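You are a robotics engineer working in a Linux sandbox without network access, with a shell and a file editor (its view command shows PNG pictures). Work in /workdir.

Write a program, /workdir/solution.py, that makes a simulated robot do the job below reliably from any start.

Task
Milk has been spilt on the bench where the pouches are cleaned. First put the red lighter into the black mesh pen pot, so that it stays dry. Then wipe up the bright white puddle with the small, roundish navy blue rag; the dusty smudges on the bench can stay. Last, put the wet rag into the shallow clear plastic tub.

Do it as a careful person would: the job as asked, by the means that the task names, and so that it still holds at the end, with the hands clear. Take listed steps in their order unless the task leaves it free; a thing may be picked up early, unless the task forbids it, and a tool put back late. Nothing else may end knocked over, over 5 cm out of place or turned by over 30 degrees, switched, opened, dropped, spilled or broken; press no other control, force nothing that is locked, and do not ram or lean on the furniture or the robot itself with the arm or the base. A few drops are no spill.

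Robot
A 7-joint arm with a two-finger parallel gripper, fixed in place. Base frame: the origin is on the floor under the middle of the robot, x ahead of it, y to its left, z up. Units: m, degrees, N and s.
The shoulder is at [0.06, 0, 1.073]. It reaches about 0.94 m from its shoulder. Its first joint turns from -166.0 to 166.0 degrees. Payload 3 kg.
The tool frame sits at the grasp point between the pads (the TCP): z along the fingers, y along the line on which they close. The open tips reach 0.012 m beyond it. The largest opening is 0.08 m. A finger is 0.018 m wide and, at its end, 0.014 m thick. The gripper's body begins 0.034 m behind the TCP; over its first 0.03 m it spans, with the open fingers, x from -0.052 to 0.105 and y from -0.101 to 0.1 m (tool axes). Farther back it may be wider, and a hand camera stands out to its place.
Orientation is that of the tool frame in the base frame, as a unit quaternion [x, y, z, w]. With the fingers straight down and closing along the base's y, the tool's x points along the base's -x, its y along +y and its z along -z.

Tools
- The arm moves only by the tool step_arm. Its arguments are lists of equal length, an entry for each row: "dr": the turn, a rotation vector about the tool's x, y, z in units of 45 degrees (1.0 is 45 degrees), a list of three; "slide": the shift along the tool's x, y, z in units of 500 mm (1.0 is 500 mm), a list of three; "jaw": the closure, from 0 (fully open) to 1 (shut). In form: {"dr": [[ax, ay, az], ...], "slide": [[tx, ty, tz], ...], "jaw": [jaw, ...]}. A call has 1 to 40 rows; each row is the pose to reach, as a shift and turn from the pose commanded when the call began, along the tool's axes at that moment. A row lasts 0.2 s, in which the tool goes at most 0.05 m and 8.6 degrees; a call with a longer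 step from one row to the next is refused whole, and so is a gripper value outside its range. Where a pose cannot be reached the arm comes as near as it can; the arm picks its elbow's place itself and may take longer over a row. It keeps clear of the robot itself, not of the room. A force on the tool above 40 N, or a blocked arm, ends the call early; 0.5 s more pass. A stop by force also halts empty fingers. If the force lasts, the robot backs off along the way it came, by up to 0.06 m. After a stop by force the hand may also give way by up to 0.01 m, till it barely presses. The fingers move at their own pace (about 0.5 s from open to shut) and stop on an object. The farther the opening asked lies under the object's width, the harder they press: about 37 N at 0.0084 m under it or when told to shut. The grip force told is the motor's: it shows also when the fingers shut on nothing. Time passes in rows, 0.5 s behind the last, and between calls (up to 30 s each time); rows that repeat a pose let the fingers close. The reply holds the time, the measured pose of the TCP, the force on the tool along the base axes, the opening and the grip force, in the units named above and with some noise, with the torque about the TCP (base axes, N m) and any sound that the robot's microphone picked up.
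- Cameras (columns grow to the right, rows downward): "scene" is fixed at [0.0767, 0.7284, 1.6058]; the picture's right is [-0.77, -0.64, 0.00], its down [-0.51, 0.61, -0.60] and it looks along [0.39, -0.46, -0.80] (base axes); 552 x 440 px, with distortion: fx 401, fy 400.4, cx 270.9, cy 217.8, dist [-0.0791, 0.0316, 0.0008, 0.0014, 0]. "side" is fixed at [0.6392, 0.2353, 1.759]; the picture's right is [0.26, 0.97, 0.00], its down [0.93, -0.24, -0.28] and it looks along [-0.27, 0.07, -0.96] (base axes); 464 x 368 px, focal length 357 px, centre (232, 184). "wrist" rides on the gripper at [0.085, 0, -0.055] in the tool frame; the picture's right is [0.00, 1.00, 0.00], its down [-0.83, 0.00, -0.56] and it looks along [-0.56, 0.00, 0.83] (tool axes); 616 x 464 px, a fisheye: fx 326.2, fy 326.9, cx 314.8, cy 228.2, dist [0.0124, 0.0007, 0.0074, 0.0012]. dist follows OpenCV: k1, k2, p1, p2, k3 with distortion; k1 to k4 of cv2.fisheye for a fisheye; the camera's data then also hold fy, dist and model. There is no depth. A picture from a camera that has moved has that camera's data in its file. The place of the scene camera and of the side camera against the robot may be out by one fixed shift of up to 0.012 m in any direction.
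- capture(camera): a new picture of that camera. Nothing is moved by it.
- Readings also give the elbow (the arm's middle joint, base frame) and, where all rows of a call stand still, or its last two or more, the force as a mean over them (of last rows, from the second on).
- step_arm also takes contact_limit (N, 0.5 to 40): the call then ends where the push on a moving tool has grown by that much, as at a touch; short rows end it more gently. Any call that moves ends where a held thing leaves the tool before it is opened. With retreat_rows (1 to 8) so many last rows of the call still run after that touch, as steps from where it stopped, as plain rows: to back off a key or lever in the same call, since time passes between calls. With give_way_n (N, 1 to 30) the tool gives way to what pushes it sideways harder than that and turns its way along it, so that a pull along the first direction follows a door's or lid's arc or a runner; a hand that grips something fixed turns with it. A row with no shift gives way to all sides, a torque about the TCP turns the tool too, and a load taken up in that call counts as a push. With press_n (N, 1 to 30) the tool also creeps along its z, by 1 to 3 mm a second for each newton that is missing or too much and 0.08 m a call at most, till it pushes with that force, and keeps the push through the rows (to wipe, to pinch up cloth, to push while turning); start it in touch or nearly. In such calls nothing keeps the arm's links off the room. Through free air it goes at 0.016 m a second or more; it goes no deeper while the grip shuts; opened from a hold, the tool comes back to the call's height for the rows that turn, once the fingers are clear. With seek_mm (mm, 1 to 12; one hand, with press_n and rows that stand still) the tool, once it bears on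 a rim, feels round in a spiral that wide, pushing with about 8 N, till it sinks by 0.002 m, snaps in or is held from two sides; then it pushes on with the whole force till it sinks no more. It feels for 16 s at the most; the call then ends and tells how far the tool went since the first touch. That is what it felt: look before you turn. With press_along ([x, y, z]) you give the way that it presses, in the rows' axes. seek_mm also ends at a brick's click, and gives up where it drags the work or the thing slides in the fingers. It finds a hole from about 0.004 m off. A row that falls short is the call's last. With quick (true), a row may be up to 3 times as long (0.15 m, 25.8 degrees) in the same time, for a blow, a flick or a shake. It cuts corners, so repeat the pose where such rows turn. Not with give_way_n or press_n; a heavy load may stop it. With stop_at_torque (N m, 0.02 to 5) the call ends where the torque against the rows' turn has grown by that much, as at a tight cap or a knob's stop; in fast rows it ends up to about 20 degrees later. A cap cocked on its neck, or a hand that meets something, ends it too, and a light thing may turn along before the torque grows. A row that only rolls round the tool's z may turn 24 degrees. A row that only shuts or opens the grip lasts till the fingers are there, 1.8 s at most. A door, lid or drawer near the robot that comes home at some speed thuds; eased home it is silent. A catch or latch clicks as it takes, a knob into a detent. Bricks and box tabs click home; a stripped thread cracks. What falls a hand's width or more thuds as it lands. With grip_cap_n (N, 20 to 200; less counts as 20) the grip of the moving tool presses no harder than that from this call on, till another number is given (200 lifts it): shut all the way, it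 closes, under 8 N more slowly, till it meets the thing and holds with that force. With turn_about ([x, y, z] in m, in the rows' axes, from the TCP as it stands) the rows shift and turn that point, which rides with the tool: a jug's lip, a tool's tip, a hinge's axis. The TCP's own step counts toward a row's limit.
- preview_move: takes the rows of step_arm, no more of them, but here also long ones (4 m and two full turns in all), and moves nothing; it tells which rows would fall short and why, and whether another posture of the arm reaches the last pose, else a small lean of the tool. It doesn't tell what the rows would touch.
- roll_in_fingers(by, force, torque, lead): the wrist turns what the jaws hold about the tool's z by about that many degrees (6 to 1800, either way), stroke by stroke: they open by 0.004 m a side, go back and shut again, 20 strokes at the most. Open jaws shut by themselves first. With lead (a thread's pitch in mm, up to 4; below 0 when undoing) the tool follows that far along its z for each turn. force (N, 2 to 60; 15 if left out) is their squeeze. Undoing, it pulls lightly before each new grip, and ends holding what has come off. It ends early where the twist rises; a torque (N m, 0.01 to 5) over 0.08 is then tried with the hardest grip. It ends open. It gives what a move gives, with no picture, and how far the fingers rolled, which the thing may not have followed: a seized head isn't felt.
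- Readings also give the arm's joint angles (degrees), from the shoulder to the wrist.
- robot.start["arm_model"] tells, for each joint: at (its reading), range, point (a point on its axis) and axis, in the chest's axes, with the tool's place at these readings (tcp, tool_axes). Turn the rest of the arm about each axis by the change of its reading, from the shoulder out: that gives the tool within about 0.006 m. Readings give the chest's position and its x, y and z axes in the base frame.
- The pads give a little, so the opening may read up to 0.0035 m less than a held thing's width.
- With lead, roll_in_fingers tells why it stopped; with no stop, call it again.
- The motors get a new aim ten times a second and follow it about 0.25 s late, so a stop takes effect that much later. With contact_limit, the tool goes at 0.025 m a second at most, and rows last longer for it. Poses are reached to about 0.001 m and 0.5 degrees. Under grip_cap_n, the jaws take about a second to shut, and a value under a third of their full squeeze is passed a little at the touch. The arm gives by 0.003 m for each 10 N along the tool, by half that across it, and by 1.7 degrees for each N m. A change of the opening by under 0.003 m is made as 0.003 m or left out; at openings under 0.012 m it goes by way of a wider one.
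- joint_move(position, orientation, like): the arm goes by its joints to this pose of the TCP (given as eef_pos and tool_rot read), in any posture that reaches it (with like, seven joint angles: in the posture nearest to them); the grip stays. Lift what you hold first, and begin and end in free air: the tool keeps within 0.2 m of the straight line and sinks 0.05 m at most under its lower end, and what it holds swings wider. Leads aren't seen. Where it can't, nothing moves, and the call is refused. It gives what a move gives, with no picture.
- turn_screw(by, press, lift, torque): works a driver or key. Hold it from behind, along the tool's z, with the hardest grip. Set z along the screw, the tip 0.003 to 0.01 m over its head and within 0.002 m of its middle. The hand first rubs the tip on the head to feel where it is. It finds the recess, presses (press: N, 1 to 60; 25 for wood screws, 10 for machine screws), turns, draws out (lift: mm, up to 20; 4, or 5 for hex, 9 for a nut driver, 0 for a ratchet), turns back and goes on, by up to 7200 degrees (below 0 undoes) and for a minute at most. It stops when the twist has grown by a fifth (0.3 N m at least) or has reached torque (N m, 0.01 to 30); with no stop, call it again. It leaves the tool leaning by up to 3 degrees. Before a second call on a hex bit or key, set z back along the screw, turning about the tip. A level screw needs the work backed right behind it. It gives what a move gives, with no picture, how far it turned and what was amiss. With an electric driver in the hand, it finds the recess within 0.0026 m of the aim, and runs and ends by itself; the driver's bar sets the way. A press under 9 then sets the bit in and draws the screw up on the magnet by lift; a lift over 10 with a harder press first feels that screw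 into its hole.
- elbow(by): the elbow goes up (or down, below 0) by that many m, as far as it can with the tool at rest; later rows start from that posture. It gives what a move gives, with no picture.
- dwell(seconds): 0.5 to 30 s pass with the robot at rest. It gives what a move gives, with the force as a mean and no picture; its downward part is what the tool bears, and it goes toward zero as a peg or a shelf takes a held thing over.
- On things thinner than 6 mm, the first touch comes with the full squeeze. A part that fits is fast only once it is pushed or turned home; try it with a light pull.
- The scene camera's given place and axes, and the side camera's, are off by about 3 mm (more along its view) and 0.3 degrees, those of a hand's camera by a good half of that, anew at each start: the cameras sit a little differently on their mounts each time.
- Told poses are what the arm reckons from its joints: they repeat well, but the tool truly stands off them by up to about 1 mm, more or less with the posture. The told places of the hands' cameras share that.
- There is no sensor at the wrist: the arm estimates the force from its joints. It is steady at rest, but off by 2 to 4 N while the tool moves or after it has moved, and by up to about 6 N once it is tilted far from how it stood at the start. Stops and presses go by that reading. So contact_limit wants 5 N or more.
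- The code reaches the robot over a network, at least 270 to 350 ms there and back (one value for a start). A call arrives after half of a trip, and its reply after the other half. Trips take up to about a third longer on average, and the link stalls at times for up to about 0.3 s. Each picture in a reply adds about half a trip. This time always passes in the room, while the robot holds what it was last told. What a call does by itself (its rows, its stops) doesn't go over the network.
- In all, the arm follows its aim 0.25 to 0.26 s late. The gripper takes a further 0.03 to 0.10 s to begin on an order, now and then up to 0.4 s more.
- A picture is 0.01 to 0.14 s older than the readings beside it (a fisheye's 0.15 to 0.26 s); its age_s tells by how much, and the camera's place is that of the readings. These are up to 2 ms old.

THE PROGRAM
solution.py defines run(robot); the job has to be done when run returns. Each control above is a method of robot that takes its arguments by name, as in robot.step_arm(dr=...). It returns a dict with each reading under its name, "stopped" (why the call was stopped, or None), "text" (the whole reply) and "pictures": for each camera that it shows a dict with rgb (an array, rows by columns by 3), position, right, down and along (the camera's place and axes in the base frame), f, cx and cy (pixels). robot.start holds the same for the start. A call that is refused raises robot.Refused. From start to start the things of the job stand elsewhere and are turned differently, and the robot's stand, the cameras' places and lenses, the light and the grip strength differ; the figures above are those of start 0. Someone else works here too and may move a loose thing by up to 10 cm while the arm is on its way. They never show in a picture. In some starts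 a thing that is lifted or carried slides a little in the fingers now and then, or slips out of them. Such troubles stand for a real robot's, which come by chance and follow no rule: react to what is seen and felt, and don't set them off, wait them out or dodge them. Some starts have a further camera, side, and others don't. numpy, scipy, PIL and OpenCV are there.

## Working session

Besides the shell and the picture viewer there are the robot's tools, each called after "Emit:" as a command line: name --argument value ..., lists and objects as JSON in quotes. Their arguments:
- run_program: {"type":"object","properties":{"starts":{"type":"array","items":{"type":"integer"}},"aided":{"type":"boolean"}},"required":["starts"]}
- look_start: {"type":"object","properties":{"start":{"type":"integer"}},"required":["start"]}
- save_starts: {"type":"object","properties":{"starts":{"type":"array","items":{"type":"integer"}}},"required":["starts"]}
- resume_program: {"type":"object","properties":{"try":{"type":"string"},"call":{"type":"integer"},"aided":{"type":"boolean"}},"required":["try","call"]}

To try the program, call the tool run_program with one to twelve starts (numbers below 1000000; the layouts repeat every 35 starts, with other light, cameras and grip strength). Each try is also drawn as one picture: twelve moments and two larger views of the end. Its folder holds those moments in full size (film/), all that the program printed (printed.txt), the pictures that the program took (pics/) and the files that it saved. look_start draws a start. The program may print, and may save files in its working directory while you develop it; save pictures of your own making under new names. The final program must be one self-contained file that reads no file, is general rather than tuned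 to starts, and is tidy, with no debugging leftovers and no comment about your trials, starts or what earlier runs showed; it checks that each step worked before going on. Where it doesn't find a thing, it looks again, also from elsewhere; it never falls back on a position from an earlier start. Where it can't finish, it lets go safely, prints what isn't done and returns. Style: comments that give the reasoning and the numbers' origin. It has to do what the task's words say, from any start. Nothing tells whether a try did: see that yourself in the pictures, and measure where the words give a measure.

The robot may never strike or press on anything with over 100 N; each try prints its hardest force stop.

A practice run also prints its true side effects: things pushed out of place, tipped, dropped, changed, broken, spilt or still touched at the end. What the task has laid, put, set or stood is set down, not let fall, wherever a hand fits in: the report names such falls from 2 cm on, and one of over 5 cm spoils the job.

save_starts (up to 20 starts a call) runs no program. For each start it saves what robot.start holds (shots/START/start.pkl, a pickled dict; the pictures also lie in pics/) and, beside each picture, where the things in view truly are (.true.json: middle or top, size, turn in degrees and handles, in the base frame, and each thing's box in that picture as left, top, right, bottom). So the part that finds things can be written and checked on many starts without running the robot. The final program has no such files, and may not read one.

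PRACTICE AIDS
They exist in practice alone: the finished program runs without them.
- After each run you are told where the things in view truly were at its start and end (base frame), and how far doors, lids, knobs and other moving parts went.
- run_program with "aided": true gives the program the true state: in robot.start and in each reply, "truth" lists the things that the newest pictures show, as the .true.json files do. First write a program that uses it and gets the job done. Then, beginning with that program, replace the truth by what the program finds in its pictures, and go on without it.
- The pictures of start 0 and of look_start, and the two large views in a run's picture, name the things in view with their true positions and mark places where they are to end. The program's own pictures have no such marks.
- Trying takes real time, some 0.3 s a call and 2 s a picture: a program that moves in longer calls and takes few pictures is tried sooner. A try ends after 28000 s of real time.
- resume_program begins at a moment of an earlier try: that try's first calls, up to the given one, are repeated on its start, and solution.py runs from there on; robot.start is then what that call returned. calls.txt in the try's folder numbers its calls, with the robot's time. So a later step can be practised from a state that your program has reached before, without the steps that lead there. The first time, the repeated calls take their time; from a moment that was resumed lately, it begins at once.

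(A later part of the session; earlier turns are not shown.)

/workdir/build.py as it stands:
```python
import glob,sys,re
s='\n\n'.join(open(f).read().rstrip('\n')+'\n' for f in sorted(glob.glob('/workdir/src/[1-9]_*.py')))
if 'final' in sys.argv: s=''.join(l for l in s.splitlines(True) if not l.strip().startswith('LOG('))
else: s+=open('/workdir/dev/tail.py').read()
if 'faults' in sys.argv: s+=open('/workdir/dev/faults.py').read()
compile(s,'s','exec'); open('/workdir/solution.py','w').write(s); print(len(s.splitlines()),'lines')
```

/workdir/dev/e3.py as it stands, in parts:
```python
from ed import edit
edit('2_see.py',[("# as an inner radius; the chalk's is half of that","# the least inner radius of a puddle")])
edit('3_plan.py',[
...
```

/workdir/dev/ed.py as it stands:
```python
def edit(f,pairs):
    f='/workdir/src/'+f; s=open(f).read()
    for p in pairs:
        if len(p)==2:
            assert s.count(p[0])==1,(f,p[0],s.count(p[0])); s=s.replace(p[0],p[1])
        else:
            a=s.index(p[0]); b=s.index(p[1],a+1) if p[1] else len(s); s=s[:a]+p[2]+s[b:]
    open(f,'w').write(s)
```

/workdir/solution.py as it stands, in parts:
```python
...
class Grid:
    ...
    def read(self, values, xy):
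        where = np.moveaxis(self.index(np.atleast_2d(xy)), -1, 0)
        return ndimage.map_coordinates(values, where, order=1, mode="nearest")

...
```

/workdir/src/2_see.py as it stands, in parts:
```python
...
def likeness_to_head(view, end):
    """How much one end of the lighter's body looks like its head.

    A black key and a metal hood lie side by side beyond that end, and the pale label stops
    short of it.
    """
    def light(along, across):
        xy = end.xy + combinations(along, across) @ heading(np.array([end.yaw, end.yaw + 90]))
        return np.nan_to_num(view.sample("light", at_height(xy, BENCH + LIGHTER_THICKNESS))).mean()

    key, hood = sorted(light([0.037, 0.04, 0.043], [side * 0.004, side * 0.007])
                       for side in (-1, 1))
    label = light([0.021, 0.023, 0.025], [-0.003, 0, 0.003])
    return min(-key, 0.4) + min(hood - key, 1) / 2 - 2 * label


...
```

Emit:
run_program --starts '[109,108,112,114]' --aided true

```text
start 109: the program ran to its end; ended at 267 s after 114 calls; force stops 0; side effects: none; picture: runs/020_start109/film.png
truly, at the start (base frame, m): gas lighter middle [0.432, 0.654, 0.766], turned 79.0 degrees; pen pot middle [0.524, 0.469, 0.809], turned 136.0 degrees; navy wiping rag middle [0.56, 0.649, 0.761], its own corners [[0.495, 0.613, 0.761], [0.539, 0.575, 0.761], [0.638, 0.638, 0.761], [0.559, 0.725, 0.761]], 100% lying open; clear plastic tub middle [0.68, 0.338, 0.782], turned -110.0 degrees
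truly, at the end (base frame, m): gas lighter middle [0.523, 0.483, 0.804], turned 139.0 degrees; pen pot middle [0.524, 0.469, 0.809], turned 136.0 degrees; navy wiping rag middle [0.681, 0.339, 0.777], its own corners [[0.719, 0.348, 0.795], [0.701, 0.364, 0.766], [0.649, 0.295, 0.766], [0.657, 0.342, 0.771]], 29% lying open; clear plastic tub middle [0.68, 0.338, 0.782], turned -110.0 degrees; deep teal pouch middle [0.753, 0.588, 0.87]; slim red pouch middle [0.848, 0.506, 0.818]; slim red pouch middle [0.848, 0.506, 0.779]; wooden toggle middle [0.778, 0.212, 0.762], turned -45.0 degrees; small toothbrush for seams middle [0.763, 0.171, 0.764], turned -45.0 degrees; tailor's chalk middle [0.5, 0.571, 0.763], turned 35.0 degrees; shallow teal pouch middle [0.79, 0.662, 0.82]; slim red pouch middle [0.78, 0.691, 0.778]
truly, parts that move: lighter key slides from 0 (shut) to 5 (open) mm: -0 at the start, -0 to -0 on the way, -0 at the end; spray trigger turns from 0 (shut) to 20 (open) degrees: -0 at the start, -0 to -0 on the way, -0 at the end
FAULTS {'moved': np.str_('tub'), 'drop': 2, 'askew': True}
DROPPED at [0.1654 0.7245 0.8847]
the rag is not in the fingers; trying again
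the tub is not to be seen where it was; trying again
ASKEW
the rag does not lie within the tub; trying again
The lighter is in the pot, the milk is wiped up and the rag is in the tub.

start 108: the program ran to its end; ended at 270 s after 113 calls; force stops 0; side effects: none; picture: runs/020_start108/film.png
truly, at the start (base frame, m): gas lighter middle [0.471, 0.526, 0.766], turned 35.0 degrees; pen pot middle [0.596, 0.398, 0.809], turned -150.0 degrees; navy wiping rag middle [0.63, 0.579, 0.761], its own corners [[0.566, 0.542, 0.761], [0.61, 0.504, 0.761], [0.709, 0.567, 0.761], [0.629, 0.654, 0.761]], 100% lying open; clear plastic tub middle [0.747, 0.25, 0.782], turned 111.0 degrees
truly, at the end (base frame, m): gas lighter middle [0.596, 0.399, 0.796], turned 92.0 degrees; pen pot middle [0.596, 0.399, 0.809], turned -150.0 degrees; navy wiping rag middle [0.746, 0.236, 0.778], its own corners [[0.721, 0.224, 0.813], [0.717, 0.244, 0.777], [0.772, 0.273, 0.789], [0.743, 0.25, 0.773]], 27% lying open; clear plastic tub middle [0.745, 0.25, 0.782], turned 111.0 degrees; wooden toggle middle [0.848, 0.142, 0.762], turned -45.0 degrees; small toothbrush for seams middle [0.834, 0.1, 0.764], turned -45.0 degrees; slim red pouch middle [0.919, 0.435, 0.818]; deep teal pouch middle [0.824, 0.517, 0.87]; slim red pouch middle [0.919, 0.435, 0.779]; tape roll on its spool middle [1.104, 0.077, 0.842], turned 172.0 degrees; tailor's chalk middle [0.57, 0.5, 0.763], turned 35.0 degrees; shallow teal pouch middle [0.861, 0.591, 0.82]; tape dispenser middle [1.128, 0.062, 0.805], turned -45.0 degrees
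truly, parts that move: lighter key slides from 0 (shut) to 5 (open) mm: -0 at the start, -0 to -0 on the way, -0 at the end; spray trigger turns from 0 (shut) to 20 (open) degrees: -0 at the start, -0 to -0 on the way, -0 at the end
FAULTS {'moved': np.str_('pot'), 'drop': 1, 'askew': True}
the pot is not to be seen where it was; trying again
DROPPED at [0.4886 0.5924 1.0025]
the rag is not in the fingers; trying again
ASKEW
the rag does not lie within the tub; trying again
The lighter is in the pot, the milk is wiped up and the rag is in the tub.

start 112: the program ran to its end; ended at 285 s after 119 calls; force stops 0; side effects: none; picture: runs/020_start112/film.png
truly, at the start (base frame, m): gas lighter middle [0.506, 0.568, 0.766], turned -16.0 degrees; pen pot middle [0.689, 0.305, 0.809], turned 138.0 degrees; navy wiping rag middle [0.631, 0.578, 0.761], its own corners [[0.566, 0.542, 0.761], [0.61, 0.504, 0.761], [0.709, 0.567, 0.761], [0.63, 0.654, 0.761]], 100% lying open; clear plastic tub middle [0.762, 0.207, 0.782], turned 46.0 degrees
truly, at the end (base frame, m): gas lighter middle [0.689, 0.304, 0.794], turned 64.0 degrees; pen pot middle [0.689, 0.304, 0.809], turned 137.0 degrees; navy wiping rag middle [0.783, 0.229, 0.777], its own corners [[0.739, 0.229, 0.768], [0.749, 0.205, 0.767], [0.81, 0.241, 0.765], [0.766, 0.242, 0.765]], 31% lying open; clear plastic tub middle [0.759, 0.207, 0.782], turned 44.0 degrees; wooden toggle middle [0.849, 0.141, 0.762], turned -45.0 degrees; deep teal pouch middle [0.824, 0.517, 0.87]; small toothbrush for seams middle [0.826, 0.07, 0.764], turned -34.0 degrees; slim red pouch middle [0.919, 0.435, 0.818]; slim red pouch middle [0.919, 0.435, 0.779]; tailor's chalk middle [0.571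, 0.5, 0.763], turned 35.0 degrees; shallow teal pouch middle [0.861, 0.591, 0.82]; tape roll on its spool middle [1.105, 0.076, 0.842], turned 172.0 degrees; slim red pouch middle [0.851, 0.62, 0.778]
truly, parts that move: lighter key slides from 0 (shut) to 5 (open) mm: -0 at the start, -0 to -0 on the way, -0 at the end; spray trigger turns from 0 (shut) to 20 (open) degrees: -0 at the start, -0 to -0 on the way, -0 at the end
FAULTS {'moved': np.str_('tub'), 'drop': 3, 'askew': True}
DROPPED at [0.7469 0.1516 0.9161]
the rag is not in the fingers; trying again
the rag is not in the fingers; trying again
the rag is not to be seen where it was; trying again
ASKEW
the rag does not lie within the tub; trying again
the rag is not to be seen where it was; trying again
The lighter is in the pot, the milk is wiped up and the rag is in the tub.

start 114: the program ran to its end; ended at 191 s after 76 calls; force stops 0; side effects: none; picture: runs/020_start114/film.png
truly, at the start (base frame, m): gas lighter middle [0.479, 0.542, 0.766], turned -167.0 degrees; pen pot middle [0.429, 0.4, 0.809], turned -134.0 degrees; navy wiping rag middle [0.595, 0.543, 0.761], its own corners [[0.531, 0.506, 0.761], [0.574, 0.468, 0.761], [0.673, 0.532, 0.761], [0.594, 0.618, 0.761]], 100% lying open; clear plastic tub middle [0.637, 0.38, 0.782], turned -56.0 degrees
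truly, at the end (base frame, m): gas lighter middle [0.426, 0.388, 0.795], turned 158.0 degrees; pen pot middle [0.425, 0.386, 0.809], turned -133.0 degrees; navy wiping rag middle [0.637, 0.393, 0.775], its own corners [[0.591, 0.422, 0.799], [0.585, 0.418, 0.765], [0.674, 0.385, 0.778], [0.679, 0.378, 0.779]], 40% lying open; clear plastic tub middle [0.637, 0.38, 0.782], turned -56.0 degrees; deep teal pouch middle [0.789, 0.481, 0.87]; tailor's chalk middle [0.535, 0.465, 0.763], turned 35.0 degrees; slim red pouch middle [0.884, 0.399, 0.818]; lighter key middle [0.453, 0.383, 0.771], slid to -0.0 (shut 0.0, open 0.005); slim red pouch middle [0.884, 0.399, 0.779]; shallow teal pouch middle [0.826, 0.555, 0.82]; wooden toggle middle [0.813, 0.106, 0.762], turned -45.0 degrees; slim red pouch middle [0.816, 0.584, 0.778]; small toothbrush for seams middle [0.798, 0.064, 0.764], turned -45.0 degrees
truly, parts that move: lighter key slides from 0 (shut) to 5 (open) mm: -0 at the start, -0 to -0 on the way, -0 at the end
FAULTS {'moved': np.str_('pot'), 'drop': 1, 'askew': True}
the pot is not to be seen where it was; trying again
DROPPED at [0.3122 0.6205 0.8833]
the rag is not in the fingers; trying again
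ASKEW
The lighter is in the pot, the milk is wiped up and the rag is in the tub.
```

```bash
cd /workdir && python build.py final && awk 'length>100' solution.py; grep -n -i -E 'LOG\(|truth|pickle|open\(|trial|run [0-9]|start [0-9]|debug' solution.py; sed -n 420,848p solution.py
```

```text
1606 lines
172:        logs = np.log(cv2.GaussianBlur(np.asarray(picture["rgb"], np.float32), (0, 0), 0.8) + 8)
207:        greyish &= np.abs(logs[:, 1] - np.log(90)) < 0.6    # neither black nor white
    key, hood = sorted(light([0.037, 0.04, 0.043], [side * 0.004, side * 0.007])
                       for side in (-1, 1))
    label = light([0.021, 0.023, 0.025], [-0.003, 0, 0.003])
    return min(-key, 0.4) + min(hood - key, 1) / 2 - 2 * label


def lighters_in(view, grid):
    """Red bars of the lighter's size, each with its yaw from the head to the foot."""
    z = BENCH + LIGHTER_THICKNESS / 2
    red = view.lay("red", grid, z)
    hidden = morph(np.isnan(red), cv2.MORPH_DILATE, 2)
    for blob in grid.blobs(morph(red > 0.5, cv2.MORPH_CLOSE, 0.003 / grid.cell), 3e-4):
        centre, sides, yaw = cv2.minAreaRect(grid.xy[blob].astype(np.float32) * 1000)
        centre, sides = np.array(centre) / 1000, np.array(sides) / 1000
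        # Seen aslant, the top and the flanks stick out past the outline at mid height.
        ways = heading(np.array([yaw, yaw + 90]))
        ends = (ways @ (centre - view.eye[:2]))[:, None] + sides[:, None] * [-0.5, 0.5]
        ends += np.abs(ends) * [0.5, -0.5] * LIGHTER_THICKNESS / (view.eye[2] - z)
        centre, sides = view.eye[:2] + ends.mean(1) @ ways, ends[:, 1] - ends[:, 0]
        # It may lie flat or on its narrow side.
        fits = abs(sides.max() - LIGHTER_BODY) <= 0.01 and 0.008 < sides.min() < 0.032
        if hidden[blob].any() or not fits:
            continue
        yaw += 90 * (sides[1] > sides[0])
        yaw = min(yaw, yaw + 180, key=lambda way: likeness_to_head(view, Thing(centre, way)))
        yield Thing(centre - heading(yaw) * (LIGHTER_HALF[0] - LIGHTER_BODY / 2), wrap(yaw))


def find_lighter(views, near, within):
    """The bar that most views agree on; a red stripe higher up shifts from view to view."""
    grid = Grid(near, within + 0.05, 0.0007 if within < 0.2 else 0.0015)
    seen = [(bar, view) for view in views for bar in lighters_in(view, grid)]

    def merit(item):
        bar, view = item
        votes = sum(length(bar.xy - other.xy) < 0.01 for other, _ in seen)
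        return votes - length(bar.xy - view.eye[:2])    # the steepest view is the truest

    return max(seen, key=merit)[0] if seen else None


def lighter_is_at(view, lighter):
    """Whether red runs along both sides of the place where the lighter should be."""
    grid = Grid(lighter.xy, 0.05, 0.001)
    red = in_frame(grid.xy[view.lay("red", grid, BENCH + LIGHTER_THICKNESS) > 0.5], lighter)
    red = red[box_distance(red, LIGHTER_HALF) < 0.006]
    if len(red) * grid.cell ** 2 < 3e-4:
        return False
    low, high = np.percentile(red, [1, 99], axis=0)
    # The foot has to reach the pads' middle, and the open jaws allow for 0.005 m sideways.
    return (high[0] - low[0] > LIGHTER_BODY - 0.01 and high[0] > 0.033
            and abs(low[1] + high[1]) / 2 < 0.0055)


def find_hold(view, pose, hold):
    """How the lighter now lies in the fingers, or None if under half of its outline fits.

    Holds round the given one are tried in ever finer steps, for red just inside the
    outline and none just outside. Between flat pads it can only slide and swing.
    """
    face = Grid((0, 0), 0.04, 0.0005).xy.reshape(-1, 2)[::6]
    edge = box_distance(face, [LIGHTER_BODY / 2, LIGHTER_HALF[1]])
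    face, sign = face[np.abs(edge) < 0.003], -np.sign(edge[np.abs(edge) < 0.003].round(6))
    face = at_height(face + [LIGHTER_HALF[0] - LIGHTER_BODY / 2, 0], BENCH + LIGHTER_THICKNESS / 2)
    slides = [np.linspace(-most, most, 5) for most in (0.012, 0.003, 0.008)]
    steps = combinations(*slides, [0], range(-60, 61, 15), [0])
    for scale in 0.6 ** np.arange(6):
        holds = hold + scale * steps
        red = view.sample("red", placed(in_tool(face, holds), pose), "whole")
        score = np.nan_to_num(red) @ sign / (sign > 0).sum()
        hold = holds[np.argmax(score)]
    return hold if score.max() > 0.55 else None


def find_rag(views, near, within, z=LOW):
    """The largest navy patch within reach, if it is at least a twelfth of the open rag."""
    grid = Grid(near, within + RAG_RADIUS, 0.003)
    layers = [np.where(view.lay("vivid", grid, z) > 0.5, np.nan, view.lay("navy", grid, z))
              for view in views]
    navy = morph(mean_seen(layers) > 0.55, cv2.MORPH_OPEN, 2)
    for blob in grid.blobs(navy, 12e-4):
        if within_reach(grid.patch(blob).xy):
            return grid.patch(blob)
    return None


def find_puddle(views, near, within, tub):
    """The widest solid white patch that has bare bench round it.

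    Dust is speckled and lets the bench's blue through, chalk is narrow, and the glare
    in the tub and the white cloths further back are not ringed by bench.
    """
    grid = Grid(near, within, 0.002)
    white, bench = (mosaic(views, name, grid, BENCH, "uncovered") for name in ("white", "bench"))
    best, widest = None, 0.018      # the least inner radius of a puddle
    for blob in grid.blobs(white > 0.6, 6e-4):
        points = grid.xy[blob]
        ring = morph(blob, cv2.MORPH_DILATE, 8) & ~morph(blob, cv2.MORPH_DILATE, 3)
        width = grid.depth(blob).max() * np.nan_to_num(bench[ring]).mean()
        if (width > widest and np.ptp(points, axis=0).max() < 0.16
                and within_reach(points).all()
                and box_distance(in_frame(points.mean(0), tub), TUB_HALF) > 0):
            best, widest = grid.patch(blob), width
    return best


def milk_in(view, grid):
    """The cells in which a close view shows milk.

    Drops are too small to show their colour, but they are at least 0.4 lighter than the
    bench round them, which is twice as much as its own scuffs.
    """
    light, white = (view.lay(name, grid, BENCH, "uncovered") for name in ("light", "white"))
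    around = cv2.morphologyEx(np.nan_to_num(light, nan=9), cv2.MORPH_OPEN, disc(0.01 / grid.cell))
    return (white > 0.5) | (light - np.maximum(around, 0) > 0.28)


def find_bench(views, grid, inside):
    """The cells of the bench top: those round a point of it where no view sees the floor."""
    layers = np.array([view.lay("floor", grid, BENCH) for view in views])
    floor = (layers > 0.5).any(0) | np.isnan(layers).all(0)
    # Brown that is under 0.03 m wide is a wooden thing on the bench.
    labels, _ = ndimage.label(~morph(floor, cv2.MORPH_OPEN, 0.015 / grid.cell))
    return labels == labels[grid.mask(inside)].max()


def silhouette(view, lighter):
    """The pixels that may show something tall, and not the bench or the floor."""
    metre = view.picture["f"] / (view.eye[2] - BENCH)
    ends = lighter.xy + LIGHTER_HALF[0] * heading(lighter.yaw + np.array([-15, 15, 165, 195]))
    # Besides its bright cloth a pouch has dull red piping, black ends and dark windows.
    # Of the shadows on the bench, only the last 0.01 m under a pouch is as dark as these.
    cloth = (view.vivid | view.ruddy) & view.outside([at_height(ends, BENCH)])
    dark = morph((view.light < -0.55) & ~view.navy & ~view.floor, cv2.MORPH_OPEN, 1)
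    labels, _ = ndimage.label(morph(cloth | dark, cv2.MORPH_CLOSE, 0.005 * metre))
    pouches = (np.bincount(labels.ravel(), cloth.ravel()) > (0.02 * metre) ** 2)[labels]
    # Stripes and zips are grey like the bench, but lie between cloth.
    pouches = ndimage.binary_fill_holes(morph(pouches, cv2.MORPH_CLOSE, 0.03 * metre))
    # Strong colour bleeds by a pixel or two.
    return morph(pouches, cv2.MORPH_ERODE, 1) | view.vivid | dark | (view.light > 0.65)


def carve_heights(views, grid, ground, lighter):
    """How high the other things stand over each cell of the ground.

    A point is empty if some view sees bench or floor through it. What is left is a hull
    round the pouches and bottles that errs on the large side. 0.2 m is above them all.
    """
    for view in views:
        view.solid = silhouette(view, lighter)
    levels, layers = np.arange(0.01, 0.2, 0.01), [ground]
    for level in levels:
        solid = np.array([view.lay("solid", grid, BENCH + level) for view in views])
        # A point that hardly any view shows counts as taken only if the one under it is.
        layers.append(ground & ~(solid < 0.5).any(0) & (((solid >= 0.5).sum(0) > 1) | layers[-1]))
    taken = np.array([morph(layer, cv2.MORPH_OPEN, 0.013 / grid.cell) for layer in layers[1:]])
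    # Where the shadows of two things cross, a ghost floats in the air; real things stand.
    parts, _ = ndimage.label(taken)
    taken &= np.isin(parts, parts[:3])
    return (taken * (levels[:, None, None] + 0.005)).max(0)


# ---------------------------------------------------------------------------- hand and room

def axes_of(poses):
    """Rotation matrices whose columns are the tool's x, y and z."""
    return Rotation.from_euler("ZYX", poses[..., 3:] + [0, 180, 0], degrees=True).as_matrix()


def make_poses(xy, z, yaw, pitch=0.0, roll=0.0):
    return np.stack(np.broadcast_arrays(xy[..., 0], xy[..., 1], z, yaw, pitch, roll), -1)


def raised_to(pose, z):
    return pose + (z - pose[2]) * UP


def placed(points, poses):
    """Points of the tool frame in the base frame, for each pose."""
    return poses[..., None, :3] + points @ np.swapaxes(axes_of(poses), -1, -2)


def in_tool(points, poses):
    """Points of the base frame in the tool frame, for each pose."""
    return (points - poses[..., None, :3]) @ axes_of(poses)


def spaced(poses):
    """The same way in even steps of at most 0.025 m and 6 degrees."""
    steps = np.diff(poses, axis=0, prepend=poses[:1])
    along = np.cumsum(np.maximum(length(steps[:, :3]) / 0.025, length(steps[:, 3:]) / 6) + 1e-6)
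    even = np.linspace(0, along[-1], int(along[-1]) + 3)
    return np.stack([np.interp(even, along, column) for column in poses.T], 1)


def box(*ranges):
    """Points that fill a box, at most 0.02 m apart."""
    return combinations(*(np.linspace(a, b, int(abs(b - a) / 0.0201) + 2) for a, b in ranges))


def fingers(opening):
    """Tip and root of both fingers: 0.014 m thick at the end and twice that further up."""
    return [box((-half, half), (side * opening / 2, side * (opening / 2 + thickness)), z)
            for half, thickness, z in ((FINGER_HALF, FINGER_THICKNESS, (-0.012, TIP)),
                                       (0.011, 0.028, (-0.034, -0.014)))
            for side in (-1, 1)]


# The hand's shape in the tool frame. PALM is in slices, since the fisheye bends long edges.
PALM = [box((-0.02, 0.02), (y, y + 0.02), (-0.07, -0.034)) for y in np.arange(-0.1, 0.1, 0.02)]
HAND = np.vstack([
    box((-0.02, 0.02), (-0.101, 0.101), (-0.115, -0.034)),      # the gripper's body
    box((-0.052, -0.04), (-0.015, 0.015), (-0.085, -0.045)),    # the block on its back
    box((0.075, 0.108), (-0.02, 0.02), (-0.087, -0.052)),       # the camera
    box((0.04, 0.06), (-0.01, 0.01), (-0.1, -0.08)),            # its stalk
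    *(at_height(0.045 * heading(np.arange(0, 360, 30)), z)      # the arm's last link
      for z in np.arange(-0.31, -0.11, 0.032)),
])
LYING_LIGHTER = box(*zip(-LIGHTER_HALF, LIGHTER_HALF), (BENCH, BENCH + LIGHTER_THICKNESS))
LIGHTER_HEAD = np.array([[-LIGHTER_HALF[0], 0, BENCH + LIGHTER_THICKNESS / 2]])
# Pinched in its middle, the rag hangs as a fold that runs along the tool's x.
HANGING_RAG = box((-0.06, 0.06), (-0.03, 0.03), (0.0, 0.08))


def tip_height(pitch):
    """The TCP's height at which the lowest corner of a fingertip meets the bench."""
    return BENCH + heading(np.abs(pitch)) @ [TIP, FINGER_HALF]


def grip_height(pitch):
    """As low as the tips go without touching: the pose may be off by 1 mm."""
    return tip_height(pitch) + 0.0018


def hold_at(along, yaw, pitch):
    """A hold is the hand's pose at a lighter that lies at the origin with its foot towards x."""
    return np.array([along, 0, grip_height(pitch), yaw, pitch, 0])


def wrist_of(poses):
    """The wrist's centre and joint 7 at the poses, each for two postures, and joint 6.

    The arm picks its elbow itself. To lean the hand sideways it either swings the elbow
    or rolls the forearm, so the true posture lies between these two.
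    """
    axes = axes_of(poses)
    x, z = axes[..., 0], axes[..., 2]
    flange = poses[:, :3] - WRIST_BACK * z
    left = at_height(heading(bearing(flange) + 90), 0)
    swung = unit(np.cross(left, z))
    span = flange + WRIST_ASIDE * swung - SHOULDER
    cosine = (length(span) ** 2 + FOREARM ** 2 - UPPER_ARM ** 2) / (2 * length(span) * FOREARM)
    dip = np.arccos(np.clip(cosine, -1, 1)) + np.radians(FOREARM_KINK)
    forearm = Rotation.from_rotvec(left * dip[:, None]).apply(unit(span))
    rolled = unit(np.cross(np.cross(forearm, z), z))
    rolled *= np.sign((rolled * swung).sum(-1, keepdims=True))
    aside = np.array([swung, rolled])
    turn = np.degrees(np.arctan2((np.cross(aside, x) * z).sum(-1), (aside * x).sum(-1)))
    upright = bearing(poses) - poses[:, 3]
    bend = np.degrees(np.arctan2((np.cross(forearm, z) * left).sum(-1), (forearm * z).sum(-1)))
    return flange + WRIST_ASIDE * aside, upright + wrap(turn - upright), bend


def strain(poses):
    """A cost that grows near the arm's limits.

    These are its full stretch, its full fold (0.21 m from shoulder to wrist), joint 7's
    stops (-209 and 119) and joint 6's (-33).
    """
    wrist, turn, bend = wrist_of(poses)
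    span = length(wrist - SHOULDER)
    return (shortfall(UPPER_ARM + FOREARM - span.max(0), 0.006, 0.035)
            + shortfall(span.min(0), 0.23, 0.29)
            + shortfall(np.minimum(turn + 209, 119 - turn).min(0), 8, 30)
            + shortfall(bend + 33, 5, 25))


def shortfall(value, least, ample):
    """A cost that is 0 for an ample value, 4 for the least one and infinite below that."""
    share = np.maximum(ample - value, 0) / (ample - least)
    return np.where(value < least, np.inf, 4 * share ** 2)


def cheapest(cost, what):
    if not np.isfinite(cost).any():
        raise Setback(f"found no room for the hand to {what}")
    return int(np.argmin(cost))


class Room:
    """What stands on the bench, and which poses and ways that leaves to the hand.

    Names that begin with to_ are level distances: to the milk, to the bench's edge and so on.
    """

    def __init__(self, views, centre, pot, tub, lighter, puddle):
        self.pot, self.tub, self.failed = pot, tub, []
        self.grid = grid = Grid(centre, SURVEYED + 0.05, 0.005)
        self.to_milk = grid.gap(puddle.points)
        bench = find_bench(views, grid, puddle.points)
        self.to_edge = grid.depth(bench)
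        to_lighter = box_distance(in_frame(grid.xy, lighter), LIGHTER_HALF)
        to_known = np.min([self.to_edge, self.to_milk, to_lighter], 0)
        # A pouch may hang over the tub's rim.
        heights = carve_heights(views, grid, (to_known > 0.01) & (self.to_pot(grid.xy) > 0)
                                & (self.to_tub(grid.xy) > -0.02), lighter)
        self.to_tall = grid.depth(heights == 0)
        # Chalk and the like: whatever is white, too low for the hull and no part of the job.
        known = np.minimum(to_known, self.to_tub(grid.xy)) < 0.012
        white = mosaic(views, "white", grid, BENCH + 0.005, "uncovered") > 0.5
        self.to_small = grid.depth(known | ~white)
        taken = np.arange(0, 0.32, grid.cell) < heights[..., None]
        # Signed distance from the hull, whose skin lies half a cell outside the taken cells.
        self.field = grid.cell * np.where(taken, 0.5 - ndimage.distance_transform_edt(taken),
                                          ndimage.distance_transform_edt(~taken) - 0.5)

    def to_pot(self, xy):
        return length(xy - self.pot.xy) - POT_RADIUS

    def to_tub(self, xy):
        return box_distance(in_frame(xy, self.tub), TUB_HALF)

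    def distance(self, points, into=None):
        """From points to the nearest of the hull, the tub's walls and the pot.

        What the hand reaches into has just been measured: the pot is then left out, and
        a third of the usual gap will do at the tub.
        """
        xy, height = points[..., :2], points[..., 2] - BENCH
        cells = [*np.moveaxis(self.grid.index(xy), -1, 0), height / self.grid.cell]
        hull = ndimage.map_coordinates(self.field, cells, order=1, mode="nearest")
        tub = np.hypot(self.to_tub(xy), np.maximum(height - TUB_HEIGHT, 0))
        pot = np.hypot(np.maximum(self.to_pot(xy), 0), np.maximum(height - POT_HEIGHT, 0))
        nearest = np.minimum(hull, 3 * tub if into == "tub" else tub)
        return nearest if into == "pot" else np.minimum(nearest, pot)

    def clearance(self, poses, opening, load=(), into=None):
        """The least gap round the hand, its load and the wrist (a ball of 0.07 m)."""
        hand = placed(HAND, poses)
        ends = placed(np.vstack([*fingers(opening), *load]), poses)
        wrist = wrist_of(poses)[0]
        # The bench's height is known well, so half the usual gap will do there.
        return np.min([self.distance(hand, into).min(1), self.distance(ends, into).min(1),
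                       self.distance(wrist).min(0) - 0.07,
                       2 * (hand[..., 2].min(1) - BENCH - 0.005)], 0)

    def cost(self, poses, opening, load=(), into=None, base=0.0):
        """The base cost plus what awkward postures, earlier failures and tight spots add."""
        cost = base + strain(poses)
        for pose in self.failed:
            apart = poses - pose
            cost += 10 * ((length(apart[:, :2]) < 0.04) & (length(apart[:, 3:]) < 15))
        possible = np.flatnonzero(np.isfinite(cost))
        for part in (possible[k:k + 1000] for k in range(0, len(possible), 1000)):
            gap = self.clearance(poses[part], opening, load, into)
            cost[part] += 2 * shortfall(gap, 0.004, 0.028)      # the hull is good to about a cell
        return cost

    def choose(self, what, poses, opening, base, load=(), into=None):
        """The index of the cheapest pose. Those whose base cost rules them out are skipped."""
        cost, order = np.full(len(poses), np.inf), np.argsort(base)
        for part in np.array_split(order, len(order) // 1000 + 1):
            if len(part) and base[part[0]] < cost.min():
                cost[part] = self.cost(poses[part], opening, load, into, base[part])
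        return cheapest(cost, what)

    def route(self, start, goal, opening, load=(), risk=None):
        """Poses from start to goal, each as low as the hand and its load pass freely.

        With a map of risk, the way bends round the places where the load should not land.
        """
        s = np.linspace(0, 1, 41)[:, None]
        xy = start[:2] + s * (goal[:2] - start[:2])
        if risk is not None:
            bends = combinations(*[np.linspace(-0.15, 0.15, 13)] * 2)
            ways = xy + 4 * s * (1 - s) * bends[:, None]
            beyond = length(ways - SHOULDER[:2]) > length(xy - SHOULDER[:2]).max() + 0.001
            toll = 1 + self.grid.read(risk, ways) + 100 * beyond
            xy = ways[np.argmin((toll * length(np.gradient(ways, axis=1))).sum(1))]
        level = min(start[2], goal[2]) if load else start[2] + s[:, 0] * (goal[2] - start[2])
        midway = np.minimum(5 * np.minimum(s, 1 - s), 1)
        best, least = None, np.inf
        # Where a turn would overstretch the arm, the hand is stood up and drawn in meanwhile.
        # Of the ways, the lowest is best; strain and hasty turning are counted as height.
        for ease in (0.0, 0.5, 1.0):
            for begin, end in ((0, 1), (0.4, 1), (0, 0.6), (0.3, 0.7)):     # when to turn
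                turned = np.clip((s - begin) / (end - begin), 0, 1)
                angles = start[3:] + turned * (goal[3:] - start[3:])
                angles[:, 1:] *= 1 - ease * midway
                inward = 0.08 * ease * midway * heading(bearing(xy))
                poses = spaced(make_poses(xy - inward, level, *angles.T))
                poses[[0, -1]] = start, goal
                poses = self.lifted(poses, opening, load)
                strains = np.minimum(strain(poses), 50)
                added = max(strains.max() - strains[[0, -1]].clip(0, 4).max(), 0) + strains.mean()
                cost = (poses[:, 2].max() + poses[:, 2].mean() + 0.02 * added + 0.03 * ease
                        + (0.03 if load else 0.3) * (begin - end))
                if cost < least:
                    best, least, easy = poses, cost, added < 1.5
            if easy:
                break
        # The arm rounds corners unless it rests in them for a row.
        return [best[0], *best, best[-1], goal]

    def lifted(self, poses, opening, load):
        """The poses of a way, raised until each has a gap of 0.025 m.

        Next to a tight start or goal, the way may be nearly as tight as they are.
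        """
        ends = poses[[0, -1]]
        wanted = np.min([gap - 0.002 + 0.2 * length(poses[:, :2] - end[:2])
                         for gap, end in zip(self.clearance(ends, opening, load), ends)], 0)
        wanted = np.minimum(wanted, 0.025)
        for part in load:
            poses[:, 2] += np.maximum(BENCH + 0.015 - placed(part, poses)[..., 2].min(1), 0)
        steps = low = np.arange(len(poses))
        while len(low):
            tight = self.clearance(poses[low], opening, load) < wanted[low]
            low = low[tight & (poses[low, 2] < BENCH + 0.35)]
            poses[low, 2] += 0.01
        # Each height is reached one pose early, by a ramp of at most 0.03 m a pose.
        ramps = ndimage.maximum_filter1d(poses[:, 2], 3) - 0.03 * np.abs(steps - steps[:, None])
        poses[:, 2] = ramps.max(1)
        return poses


# ---------------------------------------------------------------------------- choice of poses

FOOT_GRIP = LIGHTER_HALF[0] - 0.008     # from the lighter's middle; the pads just cover its foot
```

```bash
cd /workdir && ls runs | tail -4 && cd dev && cat > e6.py <<'EOF'
from ed import edit
edit('2_see.py',[
('''    A black key and a metal hood lie side by side beyond that end, and the pale label stops
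    short of it.
''','''    A black key and a metal hood lie side by side beyond that end, and the pale label stops
    short of it. Their places are measured from the body's middle.
'''),
('''    in the tub and the white cloths further back are not ringed by bench.
''','''    in the tub and the white cloths further back are not ringed by bench. The ring is read
    from 6 to 16 mm out, past the blur; what is over 0.16 m across is no spill for this rag.
'''),
])
EOF
grep -q "measured from the body's middle" ../src/2_see.py || python e6.py; cd .. && python build.py final && awk 'length>100' solution.py; grep -c -E '^\s*LOG\(|FAULTS|_Rec' solution.py; md5sum solution.py; tail -22 solution.py
```

```text
020_start108
020_start109
020_start112
020_start114
1607 lines
0
c739a56649eba057fde2ff0543ee7097  solution.py
        if self.held:       # no way leads to a better spot, so it is lowered where it is
            self.arm.feel_down(raised_to(self.arm.pose, self.grip.pose[2]))
            self.release(LIGHTER_OPENING)
        self.arm.rise(BENCH + 0.25)


def run(robot):
    job = Job(robot)
    # Each step with the number of tries that it gets; one mishap can use up two of them.
    steps = [("finding the things", job.survey, 6),
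             ("putting the lighter into the pot", job.stow_lighter, 8),
             ("wiping up the milk", job.wipe, 8),
             ("putting the rag into the tub", job.stow_rag, 6)]
    for k, (_, step, tries) in enumerate(steps):
        try:
            job.attempt(step, tries)
        except Exception as trouble:    # whatever it is, the hand must still let go safely
            print(f"{trouble}. Not done: {', '.join(name for name, _, _ in steps[k:])}.")
            break
    else:
        print("The lighter is in the pot, the milk is wiped up and the rag is in the tub.")
    job.let_go()
```

```bash
cd /workdir; md5sum solution.py; wc -l solution.py; python -c "import ast;ast.parse(open('solution.py').read())" && echo ok; ls runs | tail -5
```

```text
c739a56649eba057fde2ff0543ee7097  solution.py
1607 solution.py
ok
019_start78
020_start108
020_start109
020_start112
020_start114
```

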